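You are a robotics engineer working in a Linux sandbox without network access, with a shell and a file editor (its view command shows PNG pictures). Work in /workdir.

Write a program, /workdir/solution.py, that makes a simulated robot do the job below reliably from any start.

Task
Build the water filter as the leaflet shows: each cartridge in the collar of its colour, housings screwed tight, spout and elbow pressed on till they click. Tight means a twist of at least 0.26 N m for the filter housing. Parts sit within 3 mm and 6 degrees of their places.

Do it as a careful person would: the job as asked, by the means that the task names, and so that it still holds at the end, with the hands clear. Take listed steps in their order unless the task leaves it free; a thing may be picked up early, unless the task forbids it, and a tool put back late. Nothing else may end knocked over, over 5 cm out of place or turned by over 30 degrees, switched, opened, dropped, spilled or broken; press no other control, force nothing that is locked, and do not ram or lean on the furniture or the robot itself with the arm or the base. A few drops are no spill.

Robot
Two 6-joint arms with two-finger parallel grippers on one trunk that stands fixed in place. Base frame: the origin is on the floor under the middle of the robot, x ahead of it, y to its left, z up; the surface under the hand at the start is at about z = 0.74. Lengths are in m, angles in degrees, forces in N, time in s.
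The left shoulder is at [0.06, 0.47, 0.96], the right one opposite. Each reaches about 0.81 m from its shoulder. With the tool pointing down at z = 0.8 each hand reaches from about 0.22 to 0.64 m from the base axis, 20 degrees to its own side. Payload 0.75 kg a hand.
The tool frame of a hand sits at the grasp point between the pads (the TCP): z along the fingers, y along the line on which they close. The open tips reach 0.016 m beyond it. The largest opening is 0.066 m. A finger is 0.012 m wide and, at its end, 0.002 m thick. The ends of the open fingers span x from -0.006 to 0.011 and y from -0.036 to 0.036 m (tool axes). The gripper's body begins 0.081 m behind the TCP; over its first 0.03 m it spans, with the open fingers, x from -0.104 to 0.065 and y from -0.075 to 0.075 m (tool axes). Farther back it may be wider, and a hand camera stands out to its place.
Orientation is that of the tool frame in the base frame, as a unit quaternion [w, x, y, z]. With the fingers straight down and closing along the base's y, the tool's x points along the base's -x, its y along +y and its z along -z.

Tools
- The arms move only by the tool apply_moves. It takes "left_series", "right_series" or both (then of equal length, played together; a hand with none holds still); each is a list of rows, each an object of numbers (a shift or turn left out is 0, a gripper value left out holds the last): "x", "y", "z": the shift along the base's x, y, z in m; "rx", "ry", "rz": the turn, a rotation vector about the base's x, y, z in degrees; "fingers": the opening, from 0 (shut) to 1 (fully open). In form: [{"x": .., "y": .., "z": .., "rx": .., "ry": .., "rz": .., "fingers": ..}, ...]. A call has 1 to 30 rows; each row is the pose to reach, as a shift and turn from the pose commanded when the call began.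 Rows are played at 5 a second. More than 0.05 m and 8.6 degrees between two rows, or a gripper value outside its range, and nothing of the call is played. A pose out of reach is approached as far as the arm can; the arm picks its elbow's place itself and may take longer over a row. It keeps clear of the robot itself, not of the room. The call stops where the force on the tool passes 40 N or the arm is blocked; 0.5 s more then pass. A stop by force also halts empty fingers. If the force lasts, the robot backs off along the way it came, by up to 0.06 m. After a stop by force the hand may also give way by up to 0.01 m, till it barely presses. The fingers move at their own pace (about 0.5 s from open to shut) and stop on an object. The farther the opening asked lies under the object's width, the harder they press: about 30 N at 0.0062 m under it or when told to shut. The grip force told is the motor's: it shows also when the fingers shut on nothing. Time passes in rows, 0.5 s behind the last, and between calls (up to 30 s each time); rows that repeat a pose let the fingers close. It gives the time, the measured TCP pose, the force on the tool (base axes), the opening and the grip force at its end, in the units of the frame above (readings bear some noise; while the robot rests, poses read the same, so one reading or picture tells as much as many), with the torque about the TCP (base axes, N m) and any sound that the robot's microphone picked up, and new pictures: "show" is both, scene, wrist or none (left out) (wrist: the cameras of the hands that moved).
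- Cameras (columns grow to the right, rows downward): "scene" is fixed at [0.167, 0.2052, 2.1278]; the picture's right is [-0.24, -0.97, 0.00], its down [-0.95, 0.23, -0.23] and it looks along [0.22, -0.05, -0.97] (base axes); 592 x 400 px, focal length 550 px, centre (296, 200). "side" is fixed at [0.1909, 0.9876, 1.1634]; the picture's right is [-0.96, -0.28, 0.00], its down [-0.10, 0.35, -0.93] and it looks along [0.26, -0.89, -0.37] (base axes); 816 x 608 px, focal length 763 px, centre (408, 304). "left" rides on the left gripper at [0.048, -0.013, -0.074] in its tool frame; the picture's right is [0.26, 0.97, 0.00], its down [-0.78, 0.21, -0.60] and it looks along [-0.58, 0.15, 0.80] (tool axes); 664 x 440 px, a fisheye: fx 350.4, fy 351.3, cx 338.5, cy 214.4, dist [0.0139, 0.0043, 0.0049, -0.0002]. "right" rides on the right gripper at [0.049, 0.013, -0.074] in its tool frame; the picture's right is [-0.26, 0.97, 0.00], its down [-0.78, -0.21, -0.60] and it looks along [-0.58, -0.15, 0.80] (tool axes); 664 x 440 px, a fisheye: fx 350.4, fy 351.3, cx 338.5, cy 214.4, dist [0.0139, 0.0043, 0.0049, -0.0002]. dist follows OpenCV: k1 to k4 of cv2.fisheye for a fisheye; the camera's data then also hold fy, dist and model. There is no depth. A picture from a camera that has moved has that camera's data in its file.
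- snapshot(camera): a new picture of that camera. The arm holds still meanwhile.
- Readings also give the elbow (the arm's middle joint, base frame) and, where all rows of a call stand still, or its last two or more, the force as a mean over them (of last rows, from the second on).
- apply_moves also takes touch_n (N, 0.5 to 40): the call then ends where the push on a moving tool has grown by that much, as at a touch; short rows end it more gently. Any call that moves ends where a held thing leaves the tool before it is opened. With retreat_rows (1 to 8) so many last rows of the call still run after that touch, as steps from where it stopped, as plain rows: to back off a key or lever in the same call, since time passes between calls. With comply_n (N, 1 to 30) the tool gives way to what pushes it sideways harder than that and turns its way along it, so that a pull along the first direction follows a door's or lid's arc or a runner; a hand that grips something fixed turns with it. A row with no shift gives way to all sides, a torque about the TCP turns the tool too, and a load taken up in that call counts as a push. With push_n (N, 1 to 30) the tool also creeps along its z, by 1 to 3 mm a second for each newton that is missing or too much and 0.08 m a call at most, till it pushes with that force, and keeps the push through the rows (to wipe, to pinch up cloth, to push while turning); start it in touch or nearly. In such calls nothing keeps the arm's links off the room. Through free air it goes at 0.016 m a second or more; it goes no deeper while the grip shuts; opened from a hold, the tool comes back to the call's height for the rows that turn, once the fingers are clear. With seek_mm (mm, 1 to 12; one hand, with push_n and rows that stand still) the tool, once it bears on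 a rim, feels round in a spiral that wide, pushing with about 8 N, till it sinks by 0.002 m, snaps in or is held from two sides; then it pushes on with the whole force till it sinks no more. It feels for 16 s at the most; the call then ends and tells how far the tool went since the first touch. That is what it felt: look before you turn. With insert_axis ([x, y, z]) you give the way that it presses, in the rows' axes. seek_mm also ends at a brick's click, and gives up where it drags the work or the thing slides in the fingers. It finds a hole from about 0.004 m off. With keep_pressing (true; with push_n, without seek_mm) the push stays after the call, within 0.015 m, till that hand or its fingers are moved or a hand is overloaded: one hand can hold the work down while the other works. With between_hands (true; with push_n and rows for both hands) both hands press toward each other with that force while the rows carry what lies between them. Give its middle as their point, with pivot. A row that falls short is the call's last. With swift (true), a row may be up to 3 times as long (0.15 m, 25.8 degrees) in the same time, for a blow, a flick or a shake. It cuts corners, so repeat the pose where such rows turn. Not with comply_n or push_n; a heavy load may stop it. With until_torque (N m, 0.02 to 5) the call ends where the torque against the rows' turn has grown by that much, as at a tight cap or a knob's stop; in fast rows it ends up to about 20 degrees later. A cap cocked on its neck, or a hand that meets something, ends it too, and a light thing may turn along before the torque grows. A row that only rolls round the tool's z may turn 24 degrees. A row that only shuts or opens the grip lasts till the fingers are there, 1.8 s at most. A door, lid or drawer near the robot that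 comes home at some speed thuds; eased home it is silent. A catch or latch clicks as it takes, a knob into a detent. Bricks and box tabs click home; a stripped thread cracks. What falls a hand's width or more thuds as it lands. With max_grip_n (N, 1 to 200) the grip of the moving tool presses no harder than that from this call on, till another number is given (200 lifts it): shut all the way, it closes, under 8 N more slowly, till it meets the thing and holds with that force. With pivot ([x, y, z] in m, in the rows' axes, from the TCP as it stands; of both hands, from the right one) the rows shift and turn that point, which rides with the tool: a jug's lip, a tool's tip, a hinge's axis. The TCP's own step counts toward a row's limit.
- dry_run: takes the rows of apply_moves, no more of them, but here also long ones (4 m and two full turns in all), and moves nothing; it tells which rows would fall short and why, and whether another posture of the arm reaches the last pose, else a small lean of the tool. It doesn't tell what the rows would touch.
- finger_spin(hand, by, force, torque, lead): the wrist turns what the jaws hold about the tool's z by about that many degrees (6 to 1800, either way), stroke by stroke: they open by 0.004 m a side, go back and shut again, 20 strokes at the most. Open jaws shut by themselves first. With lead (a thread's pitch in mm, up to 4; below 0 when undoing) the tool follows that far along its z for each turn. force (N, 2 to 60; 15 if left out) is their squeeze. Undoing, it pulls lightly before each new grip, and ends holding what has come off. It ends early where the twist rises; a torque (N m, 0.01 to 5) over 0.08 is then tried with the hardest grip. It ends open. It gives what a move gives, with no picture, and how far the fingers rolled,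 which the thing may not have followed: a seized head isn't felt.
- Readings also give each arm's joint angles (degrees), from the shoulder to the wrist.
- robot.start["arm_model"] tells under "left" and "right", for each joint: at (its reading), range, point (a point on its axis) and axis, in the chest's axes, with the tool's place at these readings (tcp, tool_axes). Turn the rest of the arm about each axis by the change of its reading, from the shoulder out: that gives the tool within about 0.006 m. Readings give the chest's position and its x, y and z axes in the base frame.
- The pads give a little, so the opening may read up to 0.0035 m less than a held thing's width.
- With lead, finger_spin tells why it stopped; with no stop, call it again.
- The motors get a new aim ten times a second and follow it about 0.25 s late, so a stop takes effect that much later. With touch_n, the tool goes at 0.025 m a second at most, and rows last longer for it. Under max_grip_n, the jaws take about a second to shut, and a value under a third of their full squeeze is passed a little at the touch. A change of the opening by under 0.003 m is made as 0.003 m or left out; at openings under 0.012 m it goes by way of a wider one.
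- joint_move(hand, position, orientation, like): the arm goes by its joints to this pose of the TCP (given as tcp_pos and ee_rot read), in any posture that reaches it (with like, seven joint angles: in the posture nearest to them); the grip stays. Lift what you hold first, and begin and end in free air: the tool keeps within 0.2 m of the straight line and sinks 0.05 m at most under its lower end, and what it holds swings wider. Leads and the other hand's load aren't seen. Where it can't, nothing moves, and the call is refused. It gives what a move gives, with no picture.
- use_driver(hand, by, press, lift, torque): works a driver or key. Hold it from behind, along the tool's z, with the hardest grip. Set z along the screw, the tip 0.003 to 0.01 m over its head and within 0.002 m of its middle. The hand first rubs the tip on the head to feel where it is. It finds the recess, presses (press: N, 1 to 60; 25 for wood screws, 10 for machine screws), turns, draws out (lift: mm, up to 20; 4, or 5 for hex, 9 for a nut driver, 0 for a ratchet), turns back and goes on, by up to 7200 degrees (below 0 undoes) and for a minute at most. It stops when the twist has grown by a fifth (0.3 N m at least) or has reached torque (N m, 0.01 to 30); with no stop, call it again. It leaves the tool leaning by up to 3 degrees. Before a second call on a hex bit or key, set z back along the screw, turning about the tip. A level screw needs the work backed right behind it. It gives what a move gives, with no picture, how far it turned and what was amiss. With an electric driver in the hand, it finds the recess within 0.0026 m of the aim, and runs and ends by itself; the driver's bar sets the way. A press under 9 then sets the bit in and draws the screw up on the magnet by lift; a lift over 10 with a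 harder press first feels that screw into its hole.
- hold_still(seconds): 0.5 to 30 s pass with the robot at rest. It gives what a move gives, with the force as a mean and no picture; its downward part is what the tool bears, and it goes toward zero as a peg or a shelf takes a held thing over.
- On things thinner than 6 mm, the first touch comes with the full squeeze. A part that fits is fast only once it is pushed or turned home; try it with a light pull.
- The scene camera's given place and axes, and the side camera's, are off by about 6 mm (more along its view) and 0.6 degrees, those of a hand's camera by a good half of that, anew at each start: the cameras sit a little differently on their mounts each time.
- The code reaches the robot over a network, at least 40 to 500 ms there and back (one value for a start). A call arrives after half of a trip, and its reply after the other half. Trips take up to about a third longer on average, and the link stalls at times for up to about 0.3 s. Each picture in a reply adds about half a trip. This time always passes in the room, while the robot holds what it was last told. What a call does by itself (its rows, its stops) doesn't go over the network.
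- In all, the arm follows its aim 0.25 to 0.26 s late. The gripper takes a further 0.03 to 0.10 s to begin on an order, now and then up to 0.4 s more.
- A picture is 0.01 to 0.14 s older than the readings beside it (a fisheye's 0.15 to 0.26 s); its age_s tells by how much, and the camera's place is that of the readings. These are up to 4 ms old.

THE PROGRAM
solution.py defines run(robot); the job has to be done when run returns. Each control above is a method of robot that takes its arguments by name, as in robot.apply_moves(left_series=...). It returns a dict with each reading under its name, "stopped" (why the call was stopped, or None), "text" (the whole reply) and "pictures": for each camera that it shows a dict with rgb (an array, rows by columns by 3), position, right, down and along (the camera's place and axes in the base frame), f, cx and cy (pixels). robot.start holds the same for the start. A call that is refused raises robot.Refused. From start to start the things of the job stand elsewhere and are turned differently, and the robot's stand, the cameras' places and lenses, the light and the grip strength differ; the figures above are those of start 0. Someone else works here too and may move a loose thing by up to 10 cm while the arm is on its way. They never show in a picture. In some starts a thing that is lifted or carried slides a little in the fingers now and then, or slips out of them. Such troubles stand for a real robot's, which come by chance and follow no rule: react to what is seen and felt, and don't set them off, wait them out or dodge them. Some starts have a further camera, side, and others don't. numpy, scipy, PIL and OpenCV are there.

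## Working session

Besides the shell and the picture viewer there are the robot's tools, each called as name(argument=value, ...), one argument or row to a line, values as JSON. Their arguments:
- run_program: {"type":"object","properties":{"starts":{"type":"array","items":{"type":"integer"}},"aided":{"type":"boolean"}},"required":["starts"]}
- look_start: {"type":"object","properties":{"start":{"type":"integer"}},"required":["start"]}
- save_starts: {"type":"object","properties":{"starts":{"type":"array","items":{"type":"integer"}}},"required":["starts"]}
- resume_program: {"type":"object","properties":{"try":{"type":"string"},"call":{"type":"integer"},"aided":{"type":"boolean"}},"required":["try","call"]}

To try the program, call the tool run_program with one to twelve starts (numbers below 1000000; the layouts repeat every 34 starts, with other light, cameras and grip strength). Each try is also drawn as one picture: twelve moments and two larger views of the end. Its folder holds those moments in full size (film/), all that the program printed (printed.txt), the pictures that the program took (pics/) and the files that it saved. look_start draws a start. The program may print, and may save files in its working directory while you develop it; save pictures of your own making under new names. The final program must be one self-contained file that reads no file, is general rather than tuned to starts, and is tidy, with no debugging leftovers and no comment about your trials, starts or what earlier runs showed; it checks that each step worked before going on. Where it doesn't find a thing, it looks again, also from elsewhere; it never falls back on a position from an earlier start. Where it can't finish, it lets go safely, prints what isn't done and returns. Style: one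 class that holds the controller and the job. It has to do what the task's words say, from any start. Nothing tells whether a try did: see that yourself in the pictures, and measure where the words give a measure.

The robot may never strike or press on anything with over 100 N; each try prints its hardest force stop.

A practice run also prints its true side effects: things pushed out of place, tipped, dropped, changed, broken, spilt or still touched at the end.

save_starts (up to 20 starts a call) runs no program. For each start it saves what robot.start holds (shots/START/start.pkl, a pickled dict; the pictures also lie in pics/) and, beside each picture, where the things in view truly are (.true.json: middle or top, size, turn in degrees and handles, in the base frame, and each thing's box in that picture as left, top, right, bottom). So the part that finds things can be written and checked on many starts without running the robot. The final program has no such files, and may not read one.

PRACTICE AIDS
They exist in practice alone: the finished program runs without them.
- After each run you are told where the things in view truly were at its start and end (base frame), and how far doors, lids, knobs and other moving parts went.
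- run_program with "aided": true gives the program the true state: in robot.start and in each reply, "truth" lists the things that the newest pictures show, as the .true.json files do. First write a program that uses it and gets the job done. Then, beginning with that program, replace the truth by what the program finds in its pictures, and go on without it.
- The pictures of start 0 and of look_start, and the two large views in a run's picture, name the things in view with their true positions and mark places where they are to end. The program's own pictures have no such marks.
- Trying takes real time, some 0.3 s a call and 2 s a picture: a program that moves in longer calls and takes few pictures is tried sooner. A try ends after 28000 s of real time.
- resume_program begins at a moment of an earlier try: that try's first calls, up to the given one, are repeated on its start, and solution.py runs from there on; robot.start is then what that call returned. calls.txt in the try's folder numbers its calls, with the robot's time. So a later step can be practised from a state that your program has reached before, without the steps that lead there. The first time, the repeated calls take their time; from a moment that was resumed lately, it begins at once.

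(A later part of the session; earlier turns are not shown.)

```bash
cd /workdir && cat dev/proxy.py dev/b.sh dev/s.sh dev/ed.py dev/p1.py
```

```text
import pickle, time, os, sys, copy
np.set_printoptions(precision=1,suppress=True,linewidth=200)
LOGF=open('log.txt','w')
def L(*a): print(re.sub(r'\[ +','[',re.sub(' +',' ',' '.join(map(str,a)))),file=LOGF,flush=True)
_print=print
def print(*a,**k):
    _print(*a,**k)
    if not k: L('!!!',*a); TR.append(a)
    if len(TR)>=MAXT or 'be found' in str(a): raise SystemExit
TR=[]; MAXT=6
NM={'seal':'housing seal','centring ring':'centring ring','housing':'filter housing','elbow':'inlet elbow','yellow cartridge':'sediment cartridge','black cartridge':'carbon cartridge','orange cartridge':'resin cartridge','spout':'swivel spout'}
def shname(sh): return next((n for n,s in [('BASE',BASE),('seal',SEAL),('ring',RING),('housing',HOUSING),('elbow',ELBOW),('spout',SPOUT),*CARTRIDGES.items()] if s is sh),'?')
_fit,_search=fit,search
def fit(views,shape,pose,spread,others=(),about=None,spans=(10,5,2.5),**k):
    view=views[0]; P,su=_fit(views,shape,pose,spread,others,about,spans,**k); A=frame(pose[:3,3]) if about is None else about
    for view in views: pickle.dump((view.n,shname(shape) if shname(shape)!='?' else shape,pose,P,su,spread,about,spans,[(shname(a),b) for a,b in others]),FITS); FITS.flush()
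    L('F',getattr(view,'n',''),shname(shape),'%.2f'%su,gap(np.eye(4),inv(A)@P@inv(pose)@A)/UNITS); return P,su
def search(view,shape,*a,**k):
    t=time.time(); r=_search(view,shape,*a,**k); L('S',getattr(view,'n','scene'),shname(shape),*['%.2f %s'%(s,(p[:2,3]/MM).round()) for s,p in r],'%.1fs'%(time.time()-t)); return r
FITS=open('fits.pkl','wb')
class Proxy:
    def __init__(s,r,n=0): s.r=r; s.start=r.start; s.Refused=r.Refused; s.n=n; s.truth=r.start.get('truth'); s.t0=time.time(); s.tbase=None; s.pic=0
    def __getattr__(s,name):
        def f(**kw):
            s.n+=1; t=time.time(); r=getattr(s.r,name)(**kw); dt=time.time()-t
            if r.get('truth'): s.truth=r['truth']; s.tbase=next((t for t in s.truth if t['name']=='filter base'),s.tbase)
            if name=='snapshot': s.pic+=1; L(f'c[{s.n}] snap',kw['camera'],'%.1fs'%dt); return r
            h=kw.get('hand') or ('left' if 'left_series' in kw else 'right')
            extra=[l for l in r['text'].split('\n') if not l.startswith(('clock','left_','right_','chest','left joints','right joints','stops so far'))]
            L(f'c[{s.n}]',h[0],len(kw.get(h+'_series',[])),*[v for k,v in kw.items() if 'series' not in k],'t%.0f'%r['clock'],'%.1fs'%dt,np.array(r[h+'_tcp_pos'])*1e3,'F',np.array(r[h+'_contact_force']).round(),'Mz',r[h+'_moment'][2],'w%.1f/%.0f'%(r[h+'_grip_width']*1e3,r[h+'_grip_force']),*(['**']+extra if extra else []))
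            return r
        return f
class Dev(FilterBuilder):
    def look(s,arm):
        v=super().look(arm); v.n=s.robot.n; p=dict(v.picture); p['rgb']=cv2.imencode('.png',p['rgb'])[1]
        pickle.dump(dict(picture=p,pose=v.pose,table_colour=v.table_colour,tool=arm.pose,opening=arm.opening,truth=s.robot.truth,base=s.base,hand=arm.hand,read=arm.read,hold=arm.hold),open(f'v{s.robot.n:03d}.pkl','wb')); return v
    def go(s,arm,goal,*o):
        n=s.robot.n; super().go(arm,goal,*o); f=inv(arm.hold) if arm.load else frame(PAD); L('go',s.robot.n-n,gap(goal@f,arm.pose@f)/UNITS)
    def dump(s,full=False):
        d={k:v for k,v in s.__dict__.items() if k!='robot'}
        d['views']=[(v.n,v.pose) for v in s.views]
        for a in s.arms: a.sights=[(x[0],x[1],None) for x in a.sights]
        if s.danger is not None: d['danger']=s.danger.astype(np.float16)
        pickle.dump(d,open(f'state{s.robot.n:03d}.pkl','wb')); L('STATE',s.robot.n,'real %.0f'%(time.time()-s.robot.t0))
    def true(s,part):
        c=apply(part.pose,part.middle); B=s.robot.tbase
        t=min([t for t in s.robot.truth or [] if NM[part.name]==t['name']],key=lambda t:norm(np.array(t['centre'])-c),default=None)
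        if t is None or B is None: return ''
        W=frame([*B['centre'][:2],.74],rot(B['yaw']*DEG*Z)); loc=apply(inv(W),t['centre'])
        return f"true {(loc-[part.slot,0,0])[:2]/MM} foot {t['foot_top_z'][0]*1e3-740:.0f} yaw {t['yaw']-B['yaw']:.0f} tilt {t['tilt']} err {(apply(inv(s.base),c)-loc)/MM} B {B['centre'][:2]} {B['yaw']}"
    def survey(s): s.dump(); super().survey()
    def advance(s,parts): s.dump(); super().advance(parts)
    def find(s,part): super().find(part); L('FOUND',part.name,part.pose[:3,3]/MM,part.pose[:3,2],s.true(part))
    def take(s,arm,part,hold):
        T=part.pose@hold; L('TAKE',part.name,arm.hand,'slot',part.slot,'tilt %.0f'%(np.arccos(-T[2,2].clip(-1,1))/DEG*np.sign(1e-3-T[2,0])),'z%.0f'%(apply(hold,PAD)[2]/MM),(backward(arm,T)/DEG).round()); super().take(arm,part,hold); L('TOOK w%.1f'%(arm.opening/MM),s.true(part))
    def screw(s,p): s.dump(); super().screw(p)
    def press(s,p): s.dump(); super().press(p)
    def lay_down(s,arm,pose): L('LAY',pose[:3,3]/MM); super().lay_down(arm,pose)
    def in_place(s,view,part):
        try: return super().in_place(view,part)
        finally: L('MOUNT',part.name,part.mounted,gap(frame([part.slot,0,part.seat]),inv(s.base)@part.pose)/UNITS,s.true(part))
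def restore(robot,f):
    j=Dev.__new__(Dev); j.__dict__.update(pickle.load(open(f,'rb'))); j.robot=Proxy(robot,int(f[-7:-4])); j.views=[]
    if j.danger is not None: j.danger=j.danger.astype(float)
    for p,q in zip(j.parts,sum(leaflet(),[])):
        keep={k:getattr(p,k) for k in ('pose','lost','mounted','done','slot')}; p.__dict__.update(q.__dict__); p.__dict__.update(keep)
    if 'left_tcp_pos' in robot.start: j.note(robot.start)
    return j
RESUME=None
def run(robot):
    if RESUME:
        j=restore(robot,'/workdir/runs/'+RESUME); j.find_base=lambda:None
        Dev.find_base=lambda s:None; del j.find_base
        if j.danger is not None: Dev.survey=lambda s:None
    else: j=Dev(Proxy(robot))
    try: j.run()
    except SystemExit: j.dump()
    L('END real %.0f'%(time.time()-j.robot.t0))
#!/bin/bash
cd /workdir; cat src/*.py dev/proxy.py "$@" > solution.py; python3 -m py_compile solution.py
#!/bin/bash
# summary of a run number
cd /workdir; date; for d in runs/$1*; do echo "== $d"; grep -E "^(${2:-TAKE|MOUNT|!!!|LAY|END})|\*\*" $d/log.txt | sed -E 's/ B \[.*//; s/ slot [-0-9.]+//; s/^(TAKE.*z[0-9]+).*/\1/; s/centring //; s/ cartridge//' | cut -c1-${3:-170}; done
import re
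class F:
    def __init__(s,n):
        import glob; s.p=glob.glob(f'/workdir/src/{n}_*.py')[0] if '/' not in n else '/workdir/'+n; s.s=open(s.p).read()
    def __enter__(s): return s
    def __exit__(s,e,*a):
        if e is None: open(s.p,'w').write(s.s)
    def r(s,a,b):
        assert s.s.count(a)==1,(s.s.count(a),a); s.s=s.s.replace(a,b)
    def fn(s,name,new):
        m=re.search(r'^( *)def %s\('%name,s.s,re.M); ind=m.group(1)
        e=re.compile(r'\n+(?= {0,%d}\S)'%len(ind)).search(s.s,m.end()); end=e.start() if e else len(s.s.rstrip('\n'))
        new=new.strip('\n')
        s.s=s.s[:m.start()]+new+s.s[end:] if new else s.s[:m.start()].rstrip('\n')+s.s[end:]
exec(open('/workdir/dev/lib.py').read())
NM={'seal':'housing seal','centring ring':'centring ring','housing':'filter housing','elbow':'inlet elbow','yellow cartridge':'sediment cartridge','black cartridge':'carbon cartridge','orange cartridge':'resin cartridge','spout':'swivel spout'}
def tilt(T): return int(round(np.arccos(-T[2,2].clip(-1,1))/DEG))*(1 if T[2,0]<=1e-6 else -1)
class Sim(FilterBuilder):
    def __init__(s,n,face):
        s.arms=[SimpleNamespace(hand=h,errors=np.zeros(15),load=None,hold=None) for h in SIDES]; s.active=s.arms[0]
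        s.steps=leaflet(); s.parts=sum(s.steps,[]); T=things(n); s.base=tp([t for t in T if t['name']=='filter base'][0]); s.out=[]
        s.robot=SimpleNamespace(Refused=KeyError)
        for p in s.parts:
            t=next((t for t in T if t['name']==NM[p.name]),None)
            if t is None: p.pose=s.base@frame([p.slot,0,p.seat]); p.lost=False; p.done=p.mounted=True; p.pose[2,3]-=1; s.out.append('MISSING '+p.name); continue
            T.remove(t); p.lost=False
            p.pose=tp(t) if p.shape is not SPOUT else frame([*t['centre'][:2],TABLE],rot((t['yaw']+180*(face==0))*DEG*Z))@p.rests[72*face]
        pl=[p.pose[:2,3] for p in s.parts if p.shape is not SPOUT]; s.bounds=np.min(pl,0)-.025,np.max(pl,0)+.025
        taken=np.zeros(ROOM.shape[:3],bool)
        for t in T:
            if t['name']!='filter base' and max(t['size'])<.2: taken|=(abs((ROOM-t['centre'])@rot(t['yaw']*DEG*Z))<np.array(t['size'])/2).all(-1)
        c=taken*np.exp((TABLE-ROOM[...,2])/.07); s.danger=np.pad(.6*maximum_filter(c,3)+.4*maximum_filter(c,5),1)
    def take(s,arm,part,hold):
        c=s.costs(part,part.pose[None],hold[None])[int(arm is s.arms[1]),0,0]
        s.out.append(f'{part.name[:2]}:{arm.hand[0]}{tilt(part.pose@hold)}'+(f'({c:.1f})' if c>2 else '')); arm.load=part; arm.hold=hold; s.active=arm
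    def lay_down(s,arm,pose): arm.load.pose=pose; arm.load=None; s.out[-1]+='>LAY'
    def insert(s,arm):
        p=arm.load; c=s.goal_costs(p,arm.hold[None])[int(arm is s.arms[1]),0]; p.pose=s.base@s.goals(p)[c.argmin()]; p.pose[2,3]+=p.seat-p.release; p.mounted=True; arm.load=None
        if c.min()>2+2*(p.shape is SEAL): s.out[-1]+=f'>({c.min():.1f})'
        if p.fitting: s.out[-1]+=f'@{STUB_YAWS[c.argmin()]/DEG:.0f},t{tilt(arm.hold)},z{apply(arm.hold,PAD)[2]/MM:.0f}'
    def look(s,a): pass
    def check_mounted(s,*a): pass
    def screw(s,p): a,h,sh=s.best_stroke(p,-STROKE); s.active=a; s.out[-1]+=f'~{a.hand[0]}{tilt(h)}/{sh*STROKE/DEG:.0f}'
    def press(s,p):
        for k in range(5):
            y=wrap(heading((inv(s.base)@p.pose)[:3,0])-np.pi/2)+np.pi/2+.01
            a,h,sh=s.best_stroke(p,-y); s.take(a,p,h); a.load=None; s.out[-1]='~'+s.out[-1][3:]+f'z{apply(h,PAD)[2]/MM:.0f}'; p.pose=p.pose@spins([-y*sh])[0]
            if sh==1: return
if __name__=='__main__':
  for n in map(int,sys.argv[1:]):
    t0=time.time(); s=Sim(n%34,n//34)
    try: s.assemble()
    except RuntimeError as e: s.out.append(str(e))
    print(n,'%.0fs'%(time.time()-t0),*s.out,flush=True)
```

```bash
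cd /workdir && sed -n 250,445p src/e_ctrl.py
```

```text
            return np.concatenate(terms)

        start = np.concatenate([arm.errors / ERROR_SPREAD for arm in self.arms] + [np.zeros(3)])
        misfit(least_squares(misfit, start, loss="soft_l1", ftol=1e-5).x)

    def match(self, views, part, pose, spread):
        """Fit a part to some views; the spread is that of its place, its height, its tilt and its yaw."""
        middle = apply(pose, part.middle)
        return fit(views, part.shape, pose, np.repeat(spread, [2, 1, 2, 1]), self.screens(views, middle, part),
                   frame(middle))

    def recognise(self, view, part, rests, centre, reach):
        """Search a view for a part near a place on the table, and note its pose if it is there."""
        least_score, least_support = (0.4, 0.3) if part.shape is SPOUT else (0.15, 0.55)
        for score, start in search(view, part.shape, rests, centre, reach, 2, part.margin):
            pose, support = self.match([view], part, start, (3, 1.5, 0.5, 5))
            if support < 0.7 and part.middle[2] < 0.01:
                pose, support = max((pose, support), self.match([view], part, start, (4, 6, 12, 0)),
                                    key=lambda entry: entry[1] + 0.15 * (entry[0] is pose))
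            points = apply(pose, skin(part.shape))
            overlap = max((distance(*thing, points) < 0.002).mean() for thing in self.things(part))
            if score > least_score and support > least_support and overlap < 0.6:
                part.pose, part.lost = pose, False
                return True
        return False

    def leads(self, part):
        """Views in which to look for a part, each with a place and how far round it to look."""
        if part.pose is not None:
            yield self.views[-1], below(part, part.pose), 0.11
        found = search(self.overview(), part.shape, part.rests, BENCH, BENCH_REACH, 3, part.margin + MM, 0.0025)
        for _, pose in found:
            points, spot = apply(pose, skin(part.shape)), below(part, pose)
            near = sorted(self.views, key=lambda view: norm(view.pose[:3, 3] - spot))
            near = [view for view in near if norm(view.pose[:3, 3] - spot) < 0.38
                    and sample(view.open, project(view, points)).mean() > 0.95]
            for view in near[:2] or [self.inspect(spot)]:
                yield view, spot, 0.02
        for _, pose in found:
            yield self.inspect(below(part, pose), 0.3, 60), below(part, pose), 0.04
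        for spot in grid(BENCH, (0.1, 0.4), 0.19).reshape(-1, 3):
            yield self.inspect(spot, 0.32), spot, 0.11

    def find(self, part):
        """Look for a part where it was last, where the overhead view suggests, and then all over the bench."""
        if part.pose is not None:
            part.rests, self.scene, self.views = part.any_rests, None, []
            if self.in_place(self.inspect(apply(part.pose, part.middle).clip(max=TABLE + 0.1)), part):
                return
        for view, centre, reach in self.leads(part):
            if self.recognise(view, part, part.rests, centre, reach):
                if part.shape is not SPOUT:
                    return
                centre = below(part, part.pose)
                views = [view] + [self.inspect(centre, 0.25, side * 85, side * 10, 15) for side in (1, -1)]
                part.pose, support = max((self.match(views, part, moved(part.pose, nearer * (view.pose[:3, 3] - centre)),
                                                     (9, 9, 12, 9)) for nearer in (-0.01, 0.02)), key=lambda entry: entry[1])
                part.lost = support < 0.5
                if not part.lost:
                    return
        raise RuntimeError(f"a {part.name} can't be found")

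    def survey(self):
        """Find all parts, and map the room taken by other things: what no camera sees bare table through."""
        for step in (0, 2, 3, 1, 4):
            for part in self.steps[step][::-1]:
                self.find(part)
        places = [part.pose[:2, 3] for part in self.parts if part.shape is not SPOUT]
        self.bounds = np.min(places, 0) - 0.025, np.max(places, 0) + 0.025
        view = self.overview()
        taken = sample(view.open * (1 - likeness(view, "table")), project(view, ROOM)) > 0.5
        for view in self.views:
            taken &= sample(view.open * likeness(view, "table"), project(view, ROOM)) < 0.99
        chance = taken * (ROOM[..., 0] > self.bounds[0][0] + 0.01) * np.exp((TABLE - ROOM[..., 2]) / 0.07)
        self.danger = np.pad(0.6 * maximum_filter(chance, 3) + 0.4 * maximum_filter(chance, 5), 1)

    def check_base(self, view, part):
        """Bring the base's pose, and that of all on it, into line with a view in which a part may hide some of it."""
        housed = [other.slot for other in self.parts if other.shape is HOUSING and other.mounted]
        built = BASE + [piece for other in self.parts
                        if other.done and not other.fitting and (other.shape is HOUSING or other.slot not in housed)
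                        for piece in placed(other.shape, frame([other.slot, 0, other.seat]))]
        screens = [(other.shape, other.pose) for other in self.parts
                   if not other.done and distance(SLAB, self.base, other.pose[:3, 3]) < 0.15]
        pose = frame([*self.base[:2, 3], TABLE], rot(heading(self.base[:3, 0]) * Z))
        pose, support = fit([view], built, pose, [1.5, 1.5, 1, 0.2, 0.2, 0.4], screens)
        if support < 0.5:
            (score, pose), = search(view, BASE, turns(90), np.append(self.base[:2, 3], TABLE), 0.11)
            pose, support = fit([view], built, pose, [4, 4, 1, 0.2, 0.2, 3], screens)
            if score < 0.3 or support < 0.65:
                return
        for other in self.parts:
            if other.mounted:
                other.pose = pose @ inv(self.base) @ other.pose
        self.base = pose

    def check_hold(self, arm):
        """See how a part lies in the fingers, and where the base is."""
        view, part = self.look(arm), arm.load
        pose, support = fit([view], part.shape, arm.pose @ inv(arm.hold), [2, 1, 2] + [part.slack] * 3,
                            about=arm.pose @ frame(PAD), spans=(16, 8, 4, 2.5))
        if support > 0.4:
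            arm.hold = inv(pose) @ arm.pose
        part.pose = arm.pose @ inv(arm.hold)
        self.check_base(view, part)

    def on_seat(self, part):
        """A part's pose in the frame of its seat."""
        return inv(self.base @ frame([part.slot, 0, part.seat])) @ part.pose

    def in_place(self, view, part):
        """Tell from a view whether a part stands in its place, though it may not be down yet."""
        self.check_base(view, part)
        seat = self.base @ frame([part.slot, 0, part.seat])
        part.mounted = False
        if norm(self.on_seat(part)[:2, 3]) < 0.03:
            start = seat @ spins([heading(self.on_seat(part)[:3, 0])])[0]
            if part.fitting:
                (_, start), = search(view, part.shape, turns(120), seat[:3, 3], MM / 2, part.margin, MM)
            heights = (0, 0.005) if part.release > part.seat + 0.002 else (0,)
            pose, support = max((self.match([view], part, moved(start, height * Z), (2, 2, part.slack, 6 * part.fitting))
                                 for height in heights), key=lambda entry: entry[1])
            *aside, up = (inv(seat) @ pose)[:3, 3]
            play = 0.009 if part.shape is SEAL else 0.004
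            if support > 0.45 and norm(aside) < play and up < heights[-1] + play:
                part.pose, part.mounted = pose, True
        part.lost = not part.mounted
        return part.mounted

    def check_mounted(self, arm, part):
        if not self.in_place(self.look(arm), part):
            raise RuntimeError(f"the {part.name} isn't in its place")

    # ------------------------------------------------------------ planning

    def crowding(self, points, but, least, plenty):
        """For each set of points, how badly it comes near anything; infinite if nearer than the least room."""
        cells = np.round((points - ROOM[0, 0, 0]) / 0.01).astype(int)[..., [2, 0, 1]] + 1
        cells = np.clip(cells, 0, np.subtract(self.danger.shape, 1))
        cost = 8 * self.danger[tuple(np.moveaxis(cells, -1, 0))].max(-1)
        for shape, pose in self.things(but):
            corners = apply(pose, skin(shape))
            near = ((points > corners.min(0) - plenty) & (points < corners.max(0) + plenty)).all(-1)
            room = np.full(near.shape, plenty)
            room[near] = distance(shape, pose, points[near])
            cost += np.where(room.min(-1) < least, np.inf, 3 * ramp(room.min(-1), plenty, least) ** 2)
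        return cost

    def costs(self, part, poses, grips, rise=0.02):
        """How awkward it is to hold a part in these poses, by arm, hold and pose; infinite where it can't be."""
        tools = (poses @ grips[:, None]).reshape(-1, 4, 4)
        fingers = finger_points(part.opening)
        tips, headroom = ((tools[:, 2, :3] @ points.T).min(1) + tools[:, 2, 3] - TABLE for points in (fingers, HAND_BODY))
        table = np.full((2, len(tools)), np.inf)
        for arm, row in zip(self.arms, table):
            able = (headroom > 0.008) & (tips > -0.0035)
            for stops in (tools, tools @ BACKED, frame(rise * Z) @ tools):
                able[able] = able.any() and reaches(arm, stops[able])
            if able.any():
                joints = backward(arm, tools[able])
                body = apply_each(tools[able], np.vstack([HAND_BODY, apply(BACKED, HAND_BODY[::2])]))
                body = np.hstack([body, forearm_points(arm, tools[able])])
                front = np.where(body[..., 2] < TRUNK_TOP, body[..., 0], 1).min(1) - TRUNK_FRONT
                row[able] = (np.where(front < 0, np.inf, ramp(front, 0.02, 0))
                             + sum(norm((tools[able] - pose).reshape(-1, 16)) < 0.15 for pose in self.failed)
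                             + self.crowding(apply_each(tools[able], fingers), part, 0.001, 0.009)
                             + ramp(tips[able], 0, -0.003)
                             + self.crowding(body, part, 0.005, 0.025) + ramp(headroom[able], 0.02, 0.008)
                             + 3 * (1 + tools[able, 2, 2]) + joints ** 2 @ [0, 0, 0, 0.2, 0, 0.04])
        return table.reshape(2, len(grips), len(poses))

    def pick_costs(self, part):
        return self.costs(part, part.pose @ part.turns, part.holds)

    def goals(self, part):
        """The poses in the base's frame in which a part may be let go."""
        return frame([part.slot, 0, part.release]) @ (spins(STUB_YAWS) if part.fitting else TURNS)

    def goal_costs(self, part, grips):
        costs = self.costs(part, self.base @ self.goals(part), grips, part.entry - part.release + 0.015)
        return costs + (0.3 * abs(STUB_YAWS) if part.fitting else 0)

    def free_spot(self, part, grips, here, there):
        """The best pose to lay a part down in: its cost, the pose, and the cost of each arm and hold for it.

        "here" and "there" give, by arm and hold, the cost of taking it now and of mounting it afterwards.
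        """
        rests = np.array(part.rests[::6]) if part.shape is SPOUT else TURNS[::2]
        best = np.inf, None, None
        for spot in grid(BENCH, BENCH_REACH, 0.04).reshape(-1, 3):
            points = apply_each(frame(spot) @ rests, skin(part.shape))
            inside = ((points[..., :2] > self.bounds[0]) & (points[..., :2] < self.bounds[1])).all((1, 2))
            if not inside.any() or distance(part.shape, part.pose, spot) < 0.04:
                continue
            crowding = np.where(inside, self.crowding(points, part, 0.01, 0.04), np.inf)
            if crowding.min() + here.min() + there.min() >= best[0]:
```

```bash
cd /workdir && cat src/a_geom.py src/b_shapes.py src/d_arm.py src/dd_parts.py
```

```text
import itertools
import re
from types import SimpleNamespace

import cv2
import numpy as np
from scipy.ndimage import maximum_filter
from scipy.optimize import least_squares, linear_sum_assignment, nnls
from scipy.spatial.transform import Rotation

DEG = np.pi / 180
MM = 0.001
UNITS = np.array([MM] * 3 + [DEG] * 3)
X, Y, Z = np.eye(3)

TABLE = 0.74
BENCH = np.array([0.49, 0.1, TABLE])        # middle of the part of the table that the hands reach
BENCH_REACH = np.array([0.3, 0.52])


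# ---------------------------------------------------------------- geometry

def rot(vector):
    """Rotation matrix of a rotation vector in radians."""
    return cv2.Rodrigues(np.asarray(vector, float))[0]


def rotvec(matrix):
    return Rotation.from_matrix(matrix).as_rotvec()


def frame(position=(0, 0, 0), axes=np.eye(3)):
    pose = np.eye(4)
    pose[:3, :3], pose[:3, 3] = axes, position
    return pose


def inv(pose):
    return frame(-pose[:3, :3].T @ pose[:3, 3], pose[:3, :3].T)


def apply(pose, points):
    return np.asarray(points) @ pose[:3, :3].T + pose[:3, 3]


def apply_each(poses, points):
    return points @ poses[:, :3, :3].transpose(0, 2, 1) + poses[:, None, :3, 3]


def moved(pose, shift=(0, 0, 0), turn=(0, 0, 0), about=None):
    """The pose turned about a point (its own origin if none is given), then shifted."""
    about = pose[:3, 3] if about is None else about
    axes = rot(turn)
    return frame(about + axes @ (pose[:3, 3] - about) + shift, axes @ pose[:3, :3])


def gap(start, end):
    """Shift and rotation vector that lead from one pose to another."""
    return np.r_[end[:3, 3] - start[:3, 3], rotvec(end[:3, :3] @ start[:3, :3].T)]


def norm(vector):
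    return np.linalg.norm(vector, axis=-1)


def unit(vector):
    return vector / (norm(vector)[..., None] + 1e-12)


def wrap(angle):
    return (angle + np.pi) % (2 * np.pi) - np.pi


def heading(vector):
    return np.arctan2(vector[1], vector[0])


def level(angle):
    """Horizontal unit vector with this heading."""
    return np.stack([np.cos(angle), np.sin(angle), 0 * angle], -1)


def swing(start, end):
    """Smallest rotation vector that turns one direction into another."""
    axis = np.cross(start, end)
    return unit(axis) * np.arctan2(norm(axis), start @ end)


def spins(angles):
    """Poses turned by these angles round the vertical."""
    return np.array([frame(axes=rot(angle * Z)) for angle in angles])


def turns(count):
    return spins(np.arange(count) * 2 * np.pi / count)


def ramp(value, zero, one):
    return np.clip((value - zero) / (one - zero), 0, 1)


def tube(colour, start, end, radius, bore=0.0):
    """A solid or hollow cylinder of one colour, given in millimetres. A shape is a list of these."""
    start, end = np.array(start) * MM, np.array(end) * MM
    pose = frame(start, rot(swing(Z, unit(end - start + 1e-9 * X))))
    return SimpleNamespace(colour=colour, radius=radius * MM, bore=bore * MM, length=norm(end - start),
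                           pose=pose, into=inv(pose), ends=np.array([start, end]))


def upright(colour, bottom, top, radius, bore=0.0, x=0.0):
    return tube(colour, (x, 0, bottom), (x, 0, top), radius, bore)


def placed(shape, pose):
    """A shape taken to a pose."""
    return [tube(piece.colour, *apply(pose, piece.ends) / MM, piece.radius / MM, piece.bore / MM) for piece in shape]


def ray_hits(piece, eye, rays):
    """Distance along each ray to a tube, infinite where it is missed."""
    eye, rays = apply(piece.into, eye), rays @ piece.pose[:3, :3] + 1e-12
    ends = np.sort([-eye[2] / rays[:, 2], (piece.length - eye[2]) / rays[:, 2]], 0)
    flat = rays[:, 0] ** 2 + rays[:, 1] ** 2
    middle = -(rays[:, :2] @ eye[:2]) / flat
    miss = eye[:2] @ eye[:2] - middle ** 2 * flat
    outer, inner = (np.sqrt(np.maximum(r ** 2 - miss, 0) / flat) for r in (piece.radius, piece.bore))
    near = np.maximum(ends[0], middle - outer)
    near = np.where(abs(near - middle) < inner, middle + inner, near)
    return np.where((near < np.minimum(ends[1], middle + outer)) & (near > 0), near, np.inf)


def rims(piece, eye, spacing):
    """Points and tangents of every line that may bound a tube as seen from the eye."""
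    eye = apply(piece.into, eye)
    step = spacing * norm(eye - Z * piece.length / 2)
    points, tangents = [], []
    for radius, z in itertools.product({piece.radius, piece.bore} - {0}, (0, piece.length)):
        angles = np.linspace(0, 2 * np.pi, int(np.clip(6.3 * radius / step, 8, 120)), endpoint=False)
        points.append(radius * level(angles) + z * Z)
        tangents.append(level(angles + np.pi / 2))
    if norm(eye[:2]) > piece.radius:
        count = int(np.clip(piece.length / step, 1, 60))
        heights = (np.arange(count)[:, None] + 0.5) / count * piece.length
        for side in (-1, 1):
            angle = heading(eye) + side * np.arccos(piece.radius / norm(eye[:2]))
            points.append(piece.radius * level(angle) + heights * Z)
            tangents.append(np.tile(Z, (count, 1)))
    return apply(piece.pose, np.vstack(points)), np.vstack(tangents) @ piece.pose[:3, :3].T


def distance(shape, pose, points):
    """Distance from points to a shape, negative inside it."""
    points, least = apply(inv(pose), points), np.inf
    for piece in shape:
        local = apply(piece.into, points)
        out = norm(local[..., :2])
        aside = np.maximum(out - piece.radius, piece.bore - out if piece.bore else -1)
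        beyond = abs(local[..., 2] - piece.length / 2) - piece.length / 2
        least = np.minimum(least, np.hypot(aside.clip(0), beyond.clip(0)) + np.maximum(aside, beyond).clip(max=0))
    return least


def skin(shape, spacing=0.02):
    """Points all over a shape."""
    circle = level(np.arange(12) * 30 * DEG)
    return np.vstack([apply(piece.pose, piece.radius * circle + z * Z) for piece in shape
                      for z in np.linspace(0, piece.length, int(piece.length / spacing) + 2)])


def grid(centre, reach, step):
    """Level grid of points round a centre; the reach is one length, or one each for x and y."""
    xs, ys = (np.arange(-round(r / step), round(r / step) + 1) * step for r in np.broadcast_to(reach, 2))
    return centre + xs[:, None, None] * X + ys[:, None] * Y


# ---------------------------------------------------------------- the parts

COLLARS = {"yellow": -0.082, "black": 0.0, "orange": 0.082}     # along the base, inlet to outlet
STUB = 0.143                                                    # inlet and outlet, from the base's middle
DECK = 0.026                                                    # top of the base's slab

BASE = [upright(colour, *size, x=x / MM) for colour, x in (("blue", -STUB), ("plain", STUB))
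        for size in ((26, 29.5, 12), (29.5, 44.5, 6))] + [
    piece for colour, x in COLLARS.items() for piece in (
        upright(colour, 26, 36, 33.05, 28.4, x / MM), upright(colour, 36, 37.4, 33.05, 31.4, x / MM),
        upright("plain", 26, 44, 7, x=x / MM))]
SLAB = [tube("white", (-165, side * y, 26 - radius), (165, side * y, 26 - radius), radius)
        for side in (1, -1) for y, radius in ((11, 13), (33, 13), (43, 3))]
SEAL = [upright("red", 1, 5, 28.05, 21.7)]
RING = [upright("green", 1.6, 10.4, 22.6, 7.4), upright("green", 0, 12, 21.1, 8.7)]
HOUSING = [upright("glass", 0, 94.5, 27.8), upright("blue", 94.5, 112, 28.1), upright("blue", 112, 117, 25.3)]
ELBOW = [upright("blue", 0, 29.8, 11.4), tube("blue", (0, 0, 21), (0, 26.3, 21), 4.5)]
CARTRIDGES = {colour: [upright("plain", 0, 8, 20.5), upright(colour, 8, 92, 20.2), upright("grey", 92, 99.5, 20.5),
                       upright("white", 99.5, 99.51, 20.5), upright("white", 99.51, 111, 6.5)] for colour in COLLARS}
NECK = [(0, 0, 30), (0, 0, 132), (0, -7, 145), (0, -22, 151.5), (0, -40, 150), (0, -50.5, 143), (0, -56, 130),
        (0, -56, 110)]
SPOUT = [upright("chrome", 0, 30, 10.8)] + [tube("chrome", a, b, 4) for a, b in zip(NECK, NECK[1:])]

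# Straight edges of one finger in the tool frame, for a shut gripper, and its two convex pieces.
FINGER_EDGES = MM * np.array([[(9.1, 2.9, 15.3), (16.4, 17.7, -20.2)], [(0.6, -0.1, 16), (7.4, 0, 16)],
                              [(-20.4, 5.35, -38.7), (-1.5, 0.1, 14.2)]])
FINGER_PIECES = MM * np.array([
    [(9, 0, 16), (9, 2.5, 16), (-1, 0, 16), (-1, 2.5, 16), (21, 5, -42), (21, 27, -42), (-23, 6, -45), (-23, 28, -45)],
    [(28, 5, -42), (28, 29, -42), (30, 6, -62), (30, 36, -62), (-23, 6, -45), (-23, 29, -45), (-25, 6, -70), (-25, 40, -70)]])
PAD = MM * np.array([4, 0, 9])                                  # where the fingers bear on a part
HAND_BODY = MM * np.array([*itertools.product((-30, 0, 30), range(-75, 76, 25), (-78, -110)),
                           *itertools.product((48, 67), (-28, 0, 28), (-70, -100)),
                           *itertools.product((-112, -90, -60), (-25, 0, 25), (-80, -115)),
                           *itertools.product((-45, 0, 45), (-40, 0, 40), (-150, -200))])


# ---------------------------------------------------------------- the arms

SIDES = {"left": 1, "right": -1}
UPPER_ARM, FOREARM, HAND = 0.3059, 0.3, 0.1997
STRETCH = 0.597                                         # the farthest that a wrist is taken from its shoulder
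ROW_KEYS = ("x", "y", "z", "rx", "ry", "rz")
WIDEST = 0.066
TRUNK_FRONT, TRUNK_TOP = 0.197, 0.92                    # the arms refuse to bring a hand behind and below these
FLANGE = rot(90 * DEG * Y)
BACKED = frame(-0.05 * Z)                               # where a hand waits and looks before it takes hold
# Joints: azimuth, lean of the upper arm, elbow, twist of the forearm, wrist pitch, roll.
JOINT_RANGE = DEG * np.array([[-100, -60, -84, -150, 14, -165], [100, 78, 65, 150, 118, 165]])
STIFFNESS = np.array([225, 225, 225, 80, 80, 80])       # N m for each radian
# What an arm may be off by: six joint zeros, the place of its shoulder, and the pose of its camera.
ERROR_SPREAD = np.r_[DEG * np.array([1.2, 0.1, 0.1, 2.8, 1.5, 2]), MM * np.array([4.5, 4.5, 1]),
                     UNITS * [3.8, 2, 3.8, 0.35, 0.35, 0.35]]


def shoulder(arm):
    return np.array([0.06, 0.47 * SIDES[arm.hand], 0.96]) + arm.errors[6:9]


def forward(arm, joints):
    """Pose of the tool for these joint angles."""
    azimuth, lean, bend, twist, pitch, roll = joints
    upper = rot(azimuth * Z) @ rot(lean * Y)
    fore = upper @ rot(bend * Y)
    axes = fore @ rot(twist * X) @ rot(pitch * Y) @ rot(roll * X) @ FLANGE
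    return frame(shoulder(arm) + UPPER_ARM * upper[:, 2] + FOREARM * fore[:, 0] + HAND * axes[:, 2], axes)


def wrist_of(arm, poses):
    return poses[..., :3, 3] - HAND * poses[..., :3, 2] - shoulder(arm)


def backward(arm, poses):
    """Joint angles, elbow up, for one pose of the tool or for many."""
    wrist = wrist_of(arm, poses)
    span = norm(wrist)
    at_elbow = np.arccos(np.clip((UPPER_ARM ** 2 + FOREARM ** 2 - span ** 2) / (2 * UPPER_ARM * FOREARM), -1, 1))
    at_shoulder = np.arctan2(FOREARM * np.sin(at_elbow), UPPER_ARM - FOREARM * np.cos(at_elbow))
    azimuth, lean, bend = heading(wrist.T), np.arccos(wrist[..., 2] / span) - at_shoulder, np.pi / 2 - at_elbow
    fore = Rotation.from_euler("ZY", np.stack([azimuth, lean + bend], -1))
    hand = (fore.inv() * Rotation.from_matrix(poses[..., :3, :3] @ FLANGE.T)).as_matrix()
    return np.stack([azimuth, lean, bend, np.arctan2(hand[..., 1, 0], -hand[..., 2, 0]),
                     np.arccos(hand[..., 0, 0].clip(-1, 1)), np.arctan2(hand[..., 0, 1], hand[..., 0, 2])], -1)


def reaches(arm, poses):
    joints = backward(arm, poses)
    return (norm(wrist_of(arm, poses)) <= STRETCH) & ((joints > JOINT_RANGE[0]) & (joints < JOINT_RANGE[1])).all(-1)


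def follow(arm, joints, poses):
    """Joint angles that carry on from these through some poses, as far as the joints' ranges allow."""
    path = [joints]
    for pose in poses:
        path.append(np.clip(path[-1] + wrap(backward(arm, pose) - path[-1]), *JOINT_RANGE))
    return path[1:]


def levers(joints):
    """How far the upper arm, the forearm and the hand stick out level, each as a share of its length."""
    _, lean, bend, twist, pitch, _ = joints
    fore = lean + bend
    return np.sin(lean), np.cos(fore), np.cos(fore) * np.cos(pitch) - np.sin(fore) * np.sin(pitch) * np.cos(twist)


def droop(joints):
    """How far the joints give way under the arm's weight."""
    upper, fore, hand = levers(joints)
    return DEG * np.array([0, upper + 0.36 * fore + 0.14 * hand, 0.74 * fore, 0, 0.23 * hand, 0])


def friction(joints):
    """How far turning joints trail their command."""
    return DEG * np.array([0.21, 0.4 + 0.5 * levers(joints)[0], 0.48, 0.15, 0.12, 0.33])


def give(arm, joints):
    """How far the joints give way for each newton that bears upward on the tool."""
    lever = [(forward(arm, joints + step) - forward(arm, joints))[2, 3] * 1e5 for step in np.eye(6) * 1e-5]
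    return lever / STIFFNESS


def camera_mount(arm):
    return moved(arm.mount, arm.errors[9:12], arm.errors[12:])


def pointing(yaw, tilt):
    """Axes of a tool that closes level and leans by the tilt from straight down toward the yaw."""
    return rot(yaw * Z) @ rot((np.pi - tilt) * Y)


def raised(arm, pose, height):
    """The pose lifted to a height, and drawn in toward the shoulder where the arm would be too short."""
    pose = moved(pose, max(height - pose[2, 3], 0) * Z)
    wrist = wrist_of(arm, pose)
    excess = norm(wrist[:2]) - np.sqrt(STRETCH ** 2 - wrist[2] ** 2)
    return moved(pose, -max(excess, 0) * level(heading(wrist)))


def line(start, end, step=0.03, turn=6 * DEG):
    """Poses along the straight way to the end."""
    way = gap(start, end)
    count = int(max(norm(way[:3]) / step, norm(way[3:]) / turn)) + 1
    return [moved(start, way[:3] * k / count, way[3:] * k / count) for k in range(1, count + 1)]


def finger_points(opening, along=7, across=3):
    """Points on the inner and outer faces of both fingers, in the tool frame."""
    share = np.linspace(0, 1, along)[:, None, None] ** 1.5
    wedge = FINGER_PIECES[0, :4] * (1 - share) + FINGER_PIECES[0, 4:] * share
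    finger = np.linspace(wedge[:, :2], wedge[:, 2:], across).reshape(-1, 3)
    finger = np.vstack([finger, FINGER_PIECES[1]]) + Y * opening / 2
    return np.vstack([finger, finger * [1, -1, 1]])


def forearm_points(arm, poses):
    """Points along the underside of the forearm for many poses of the tool."""
    azimuth, lean = backward(arm, poses).T[:2]
    elbow = UPPER_ARM * (np.sin(lean)[:, None] * level(azimuth) + np.cos(lean)[:, None] * Z)
    wrist, aside = wrist_of(arm, poses), level(azimuth + np.pi / 2)
    return shoulder(arm) - 0.05 * Z + np.stack([wrist + share * (elbow - wrist) + off * aside
                                                for share in (0, 0.12, 0.24, 0.36) for off in (-0.025, 0.025)], 1)


# ---------------------------------------------------------------- the leaflet

TURNS = turns(24)
STUB_YAWS = np.arange(-30, 211, 15) * DEG       # in which a fitting on its stub points clear of the housings
PITCH, STROKE = 0.0025, 260 * DEG
RELAY = 2.0                                     # the cost of laying a part down on its way
ROOM = np.array([grid(BENCH + 0.07 * X + z * Z, (0.34, 0.7), 0.01) for z in np.arange(0.015, 0.26, 0.01)])


def holds(points, tilts, yaws=(0,)):
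    """Poses of the tool in a part's frame, with the pads at these points and the tips above the part's foot."""
    poses = []
    for point, tilt, yaw in itertools.product(points, sorted({*tilts, *np.negative(tilts)}), yaws):
        axes = pointing(yaw * DEG, tilt * DEG)
        pose = frame(np.multiply(point, MM) - axes @ PAD, axes)
        poses.append(moved(pose, max(0.4 * MM - apply(pose, FINGER_PIECES[0])[:, 2].min(), 0) * Z))
    return poses


def make_part(name, shape, slot, heights, grips, width, opening, slack, squeeze=200):
    """All that is known of a part beforehand; lengths are given in millimetres.

    The heights are those of its foot where it first meets the filter, where it is let go and where it ends.
    The slack is the angle, in degrees, by which it may turn as it is gripped.
    """
    entry, release, seat = np.multiply(heights, MM)
    middle = (skin(shape).min(0) + skin(shape).max(0)) / 2
    fitting = abs(slot) == STUB
    standing = [] if shape is SPOUT else list(turns(24 if fitting else 1))
    lying = [turn @ frame(skin(shape)[:, 0].max() * Z, rot(face * 90 * DEG * Y)) @ frame(-middle)
             for face in (1, -1)[:1 + fitting] for turn in turns(24 if standing else 72) if middle[2] > 0.01]
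    perched = [frame(z * Z) for z in (0.014, DECK, 0.037) if not lying]
    fingers = finger_points((width + 4) * MM, 25, 9)
    grips = [grip for grip in grips if distance(shape, inv(grip), fingers).min() > 0
             and distance(shape, inv(grip), HAND_BODY).min() > 0.012]
    return SimpleNamespace(
        name=name, shape=shape, slot=slot, entry=entry, release=release, seat=seat, middle=middle, fitting=fitting,
        holds=np.array(grips), width=width * MM, opening=opening * MM, slack=slack, squeeze=squeeze,
        rests=standing or lying, any_rests=standing + lying + perched, turns=turns(1) if fitting else TURNS,
        margin=0.008 if shape is SPOUT else 0.003, pose=None, lost=True, mounted=False, done=False)


def below(part, pose):
    """The place on the table under a part's middle."""
    return np.append(apply(pose, part.middle)[:2], TABLE)


def leaflet():
    """The parts of each step, in the leaflet's order."""
    slots, flat, steep = COLLARS.values(), (0, 12, 24, 32, 39), (0, 12, 24, 35, 45, 55, 65, 75)
    spout_holds = (holds([(0, 0, 44), (0, 0, 62), (0, 0, 80)], (52, 62, 75, 90), (-20, 0, 20, 160, 180, 200))
                   + holds([(0, 0, 105)], (45,), range(0, 360, 20))
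                   + holds([(0, -3, 138)], (0, 15, 30, 45), (90, 270)))
    return [
        [make_part("seal", SEAL, slot, (39.5, 39.5, 26), holds([(0, 24.9, 0), (0, -24.9, 0)], flat), 5, 24, 6)
         for slot in slots],
        [make_part(colour + " cartridge", CARTRIDGES[colour], slot, (44, 26, 26), holds([(0, 0, 90)], steep), 40, 62, 2)
         for colour, slot in COLLARS.items()],
        [make_part("centring ring", RING, slot, (137, 126, 126), holds([(0, 0, 6)], flat), 45, 60, 5, squeeze=15)
         for slot in slots],
        [make_part("housing", HOUSING, slot, (138, 37, 32), holds([(0, 0, 107)], steep), 55, 66, 0.5)
         for slot in slots],
        [make_part("spout", SPOUT, STUB, (45, 31, 30), spout_holds, 8, 28, 4),
         make_part("elbow", ELBOW, -STUB, (45, 31, 30),
                   holds([(0, 0, 20)], (0, 20, 35, 43, 50), range(6, 360, 12)), 22, 38, 4)]]
```

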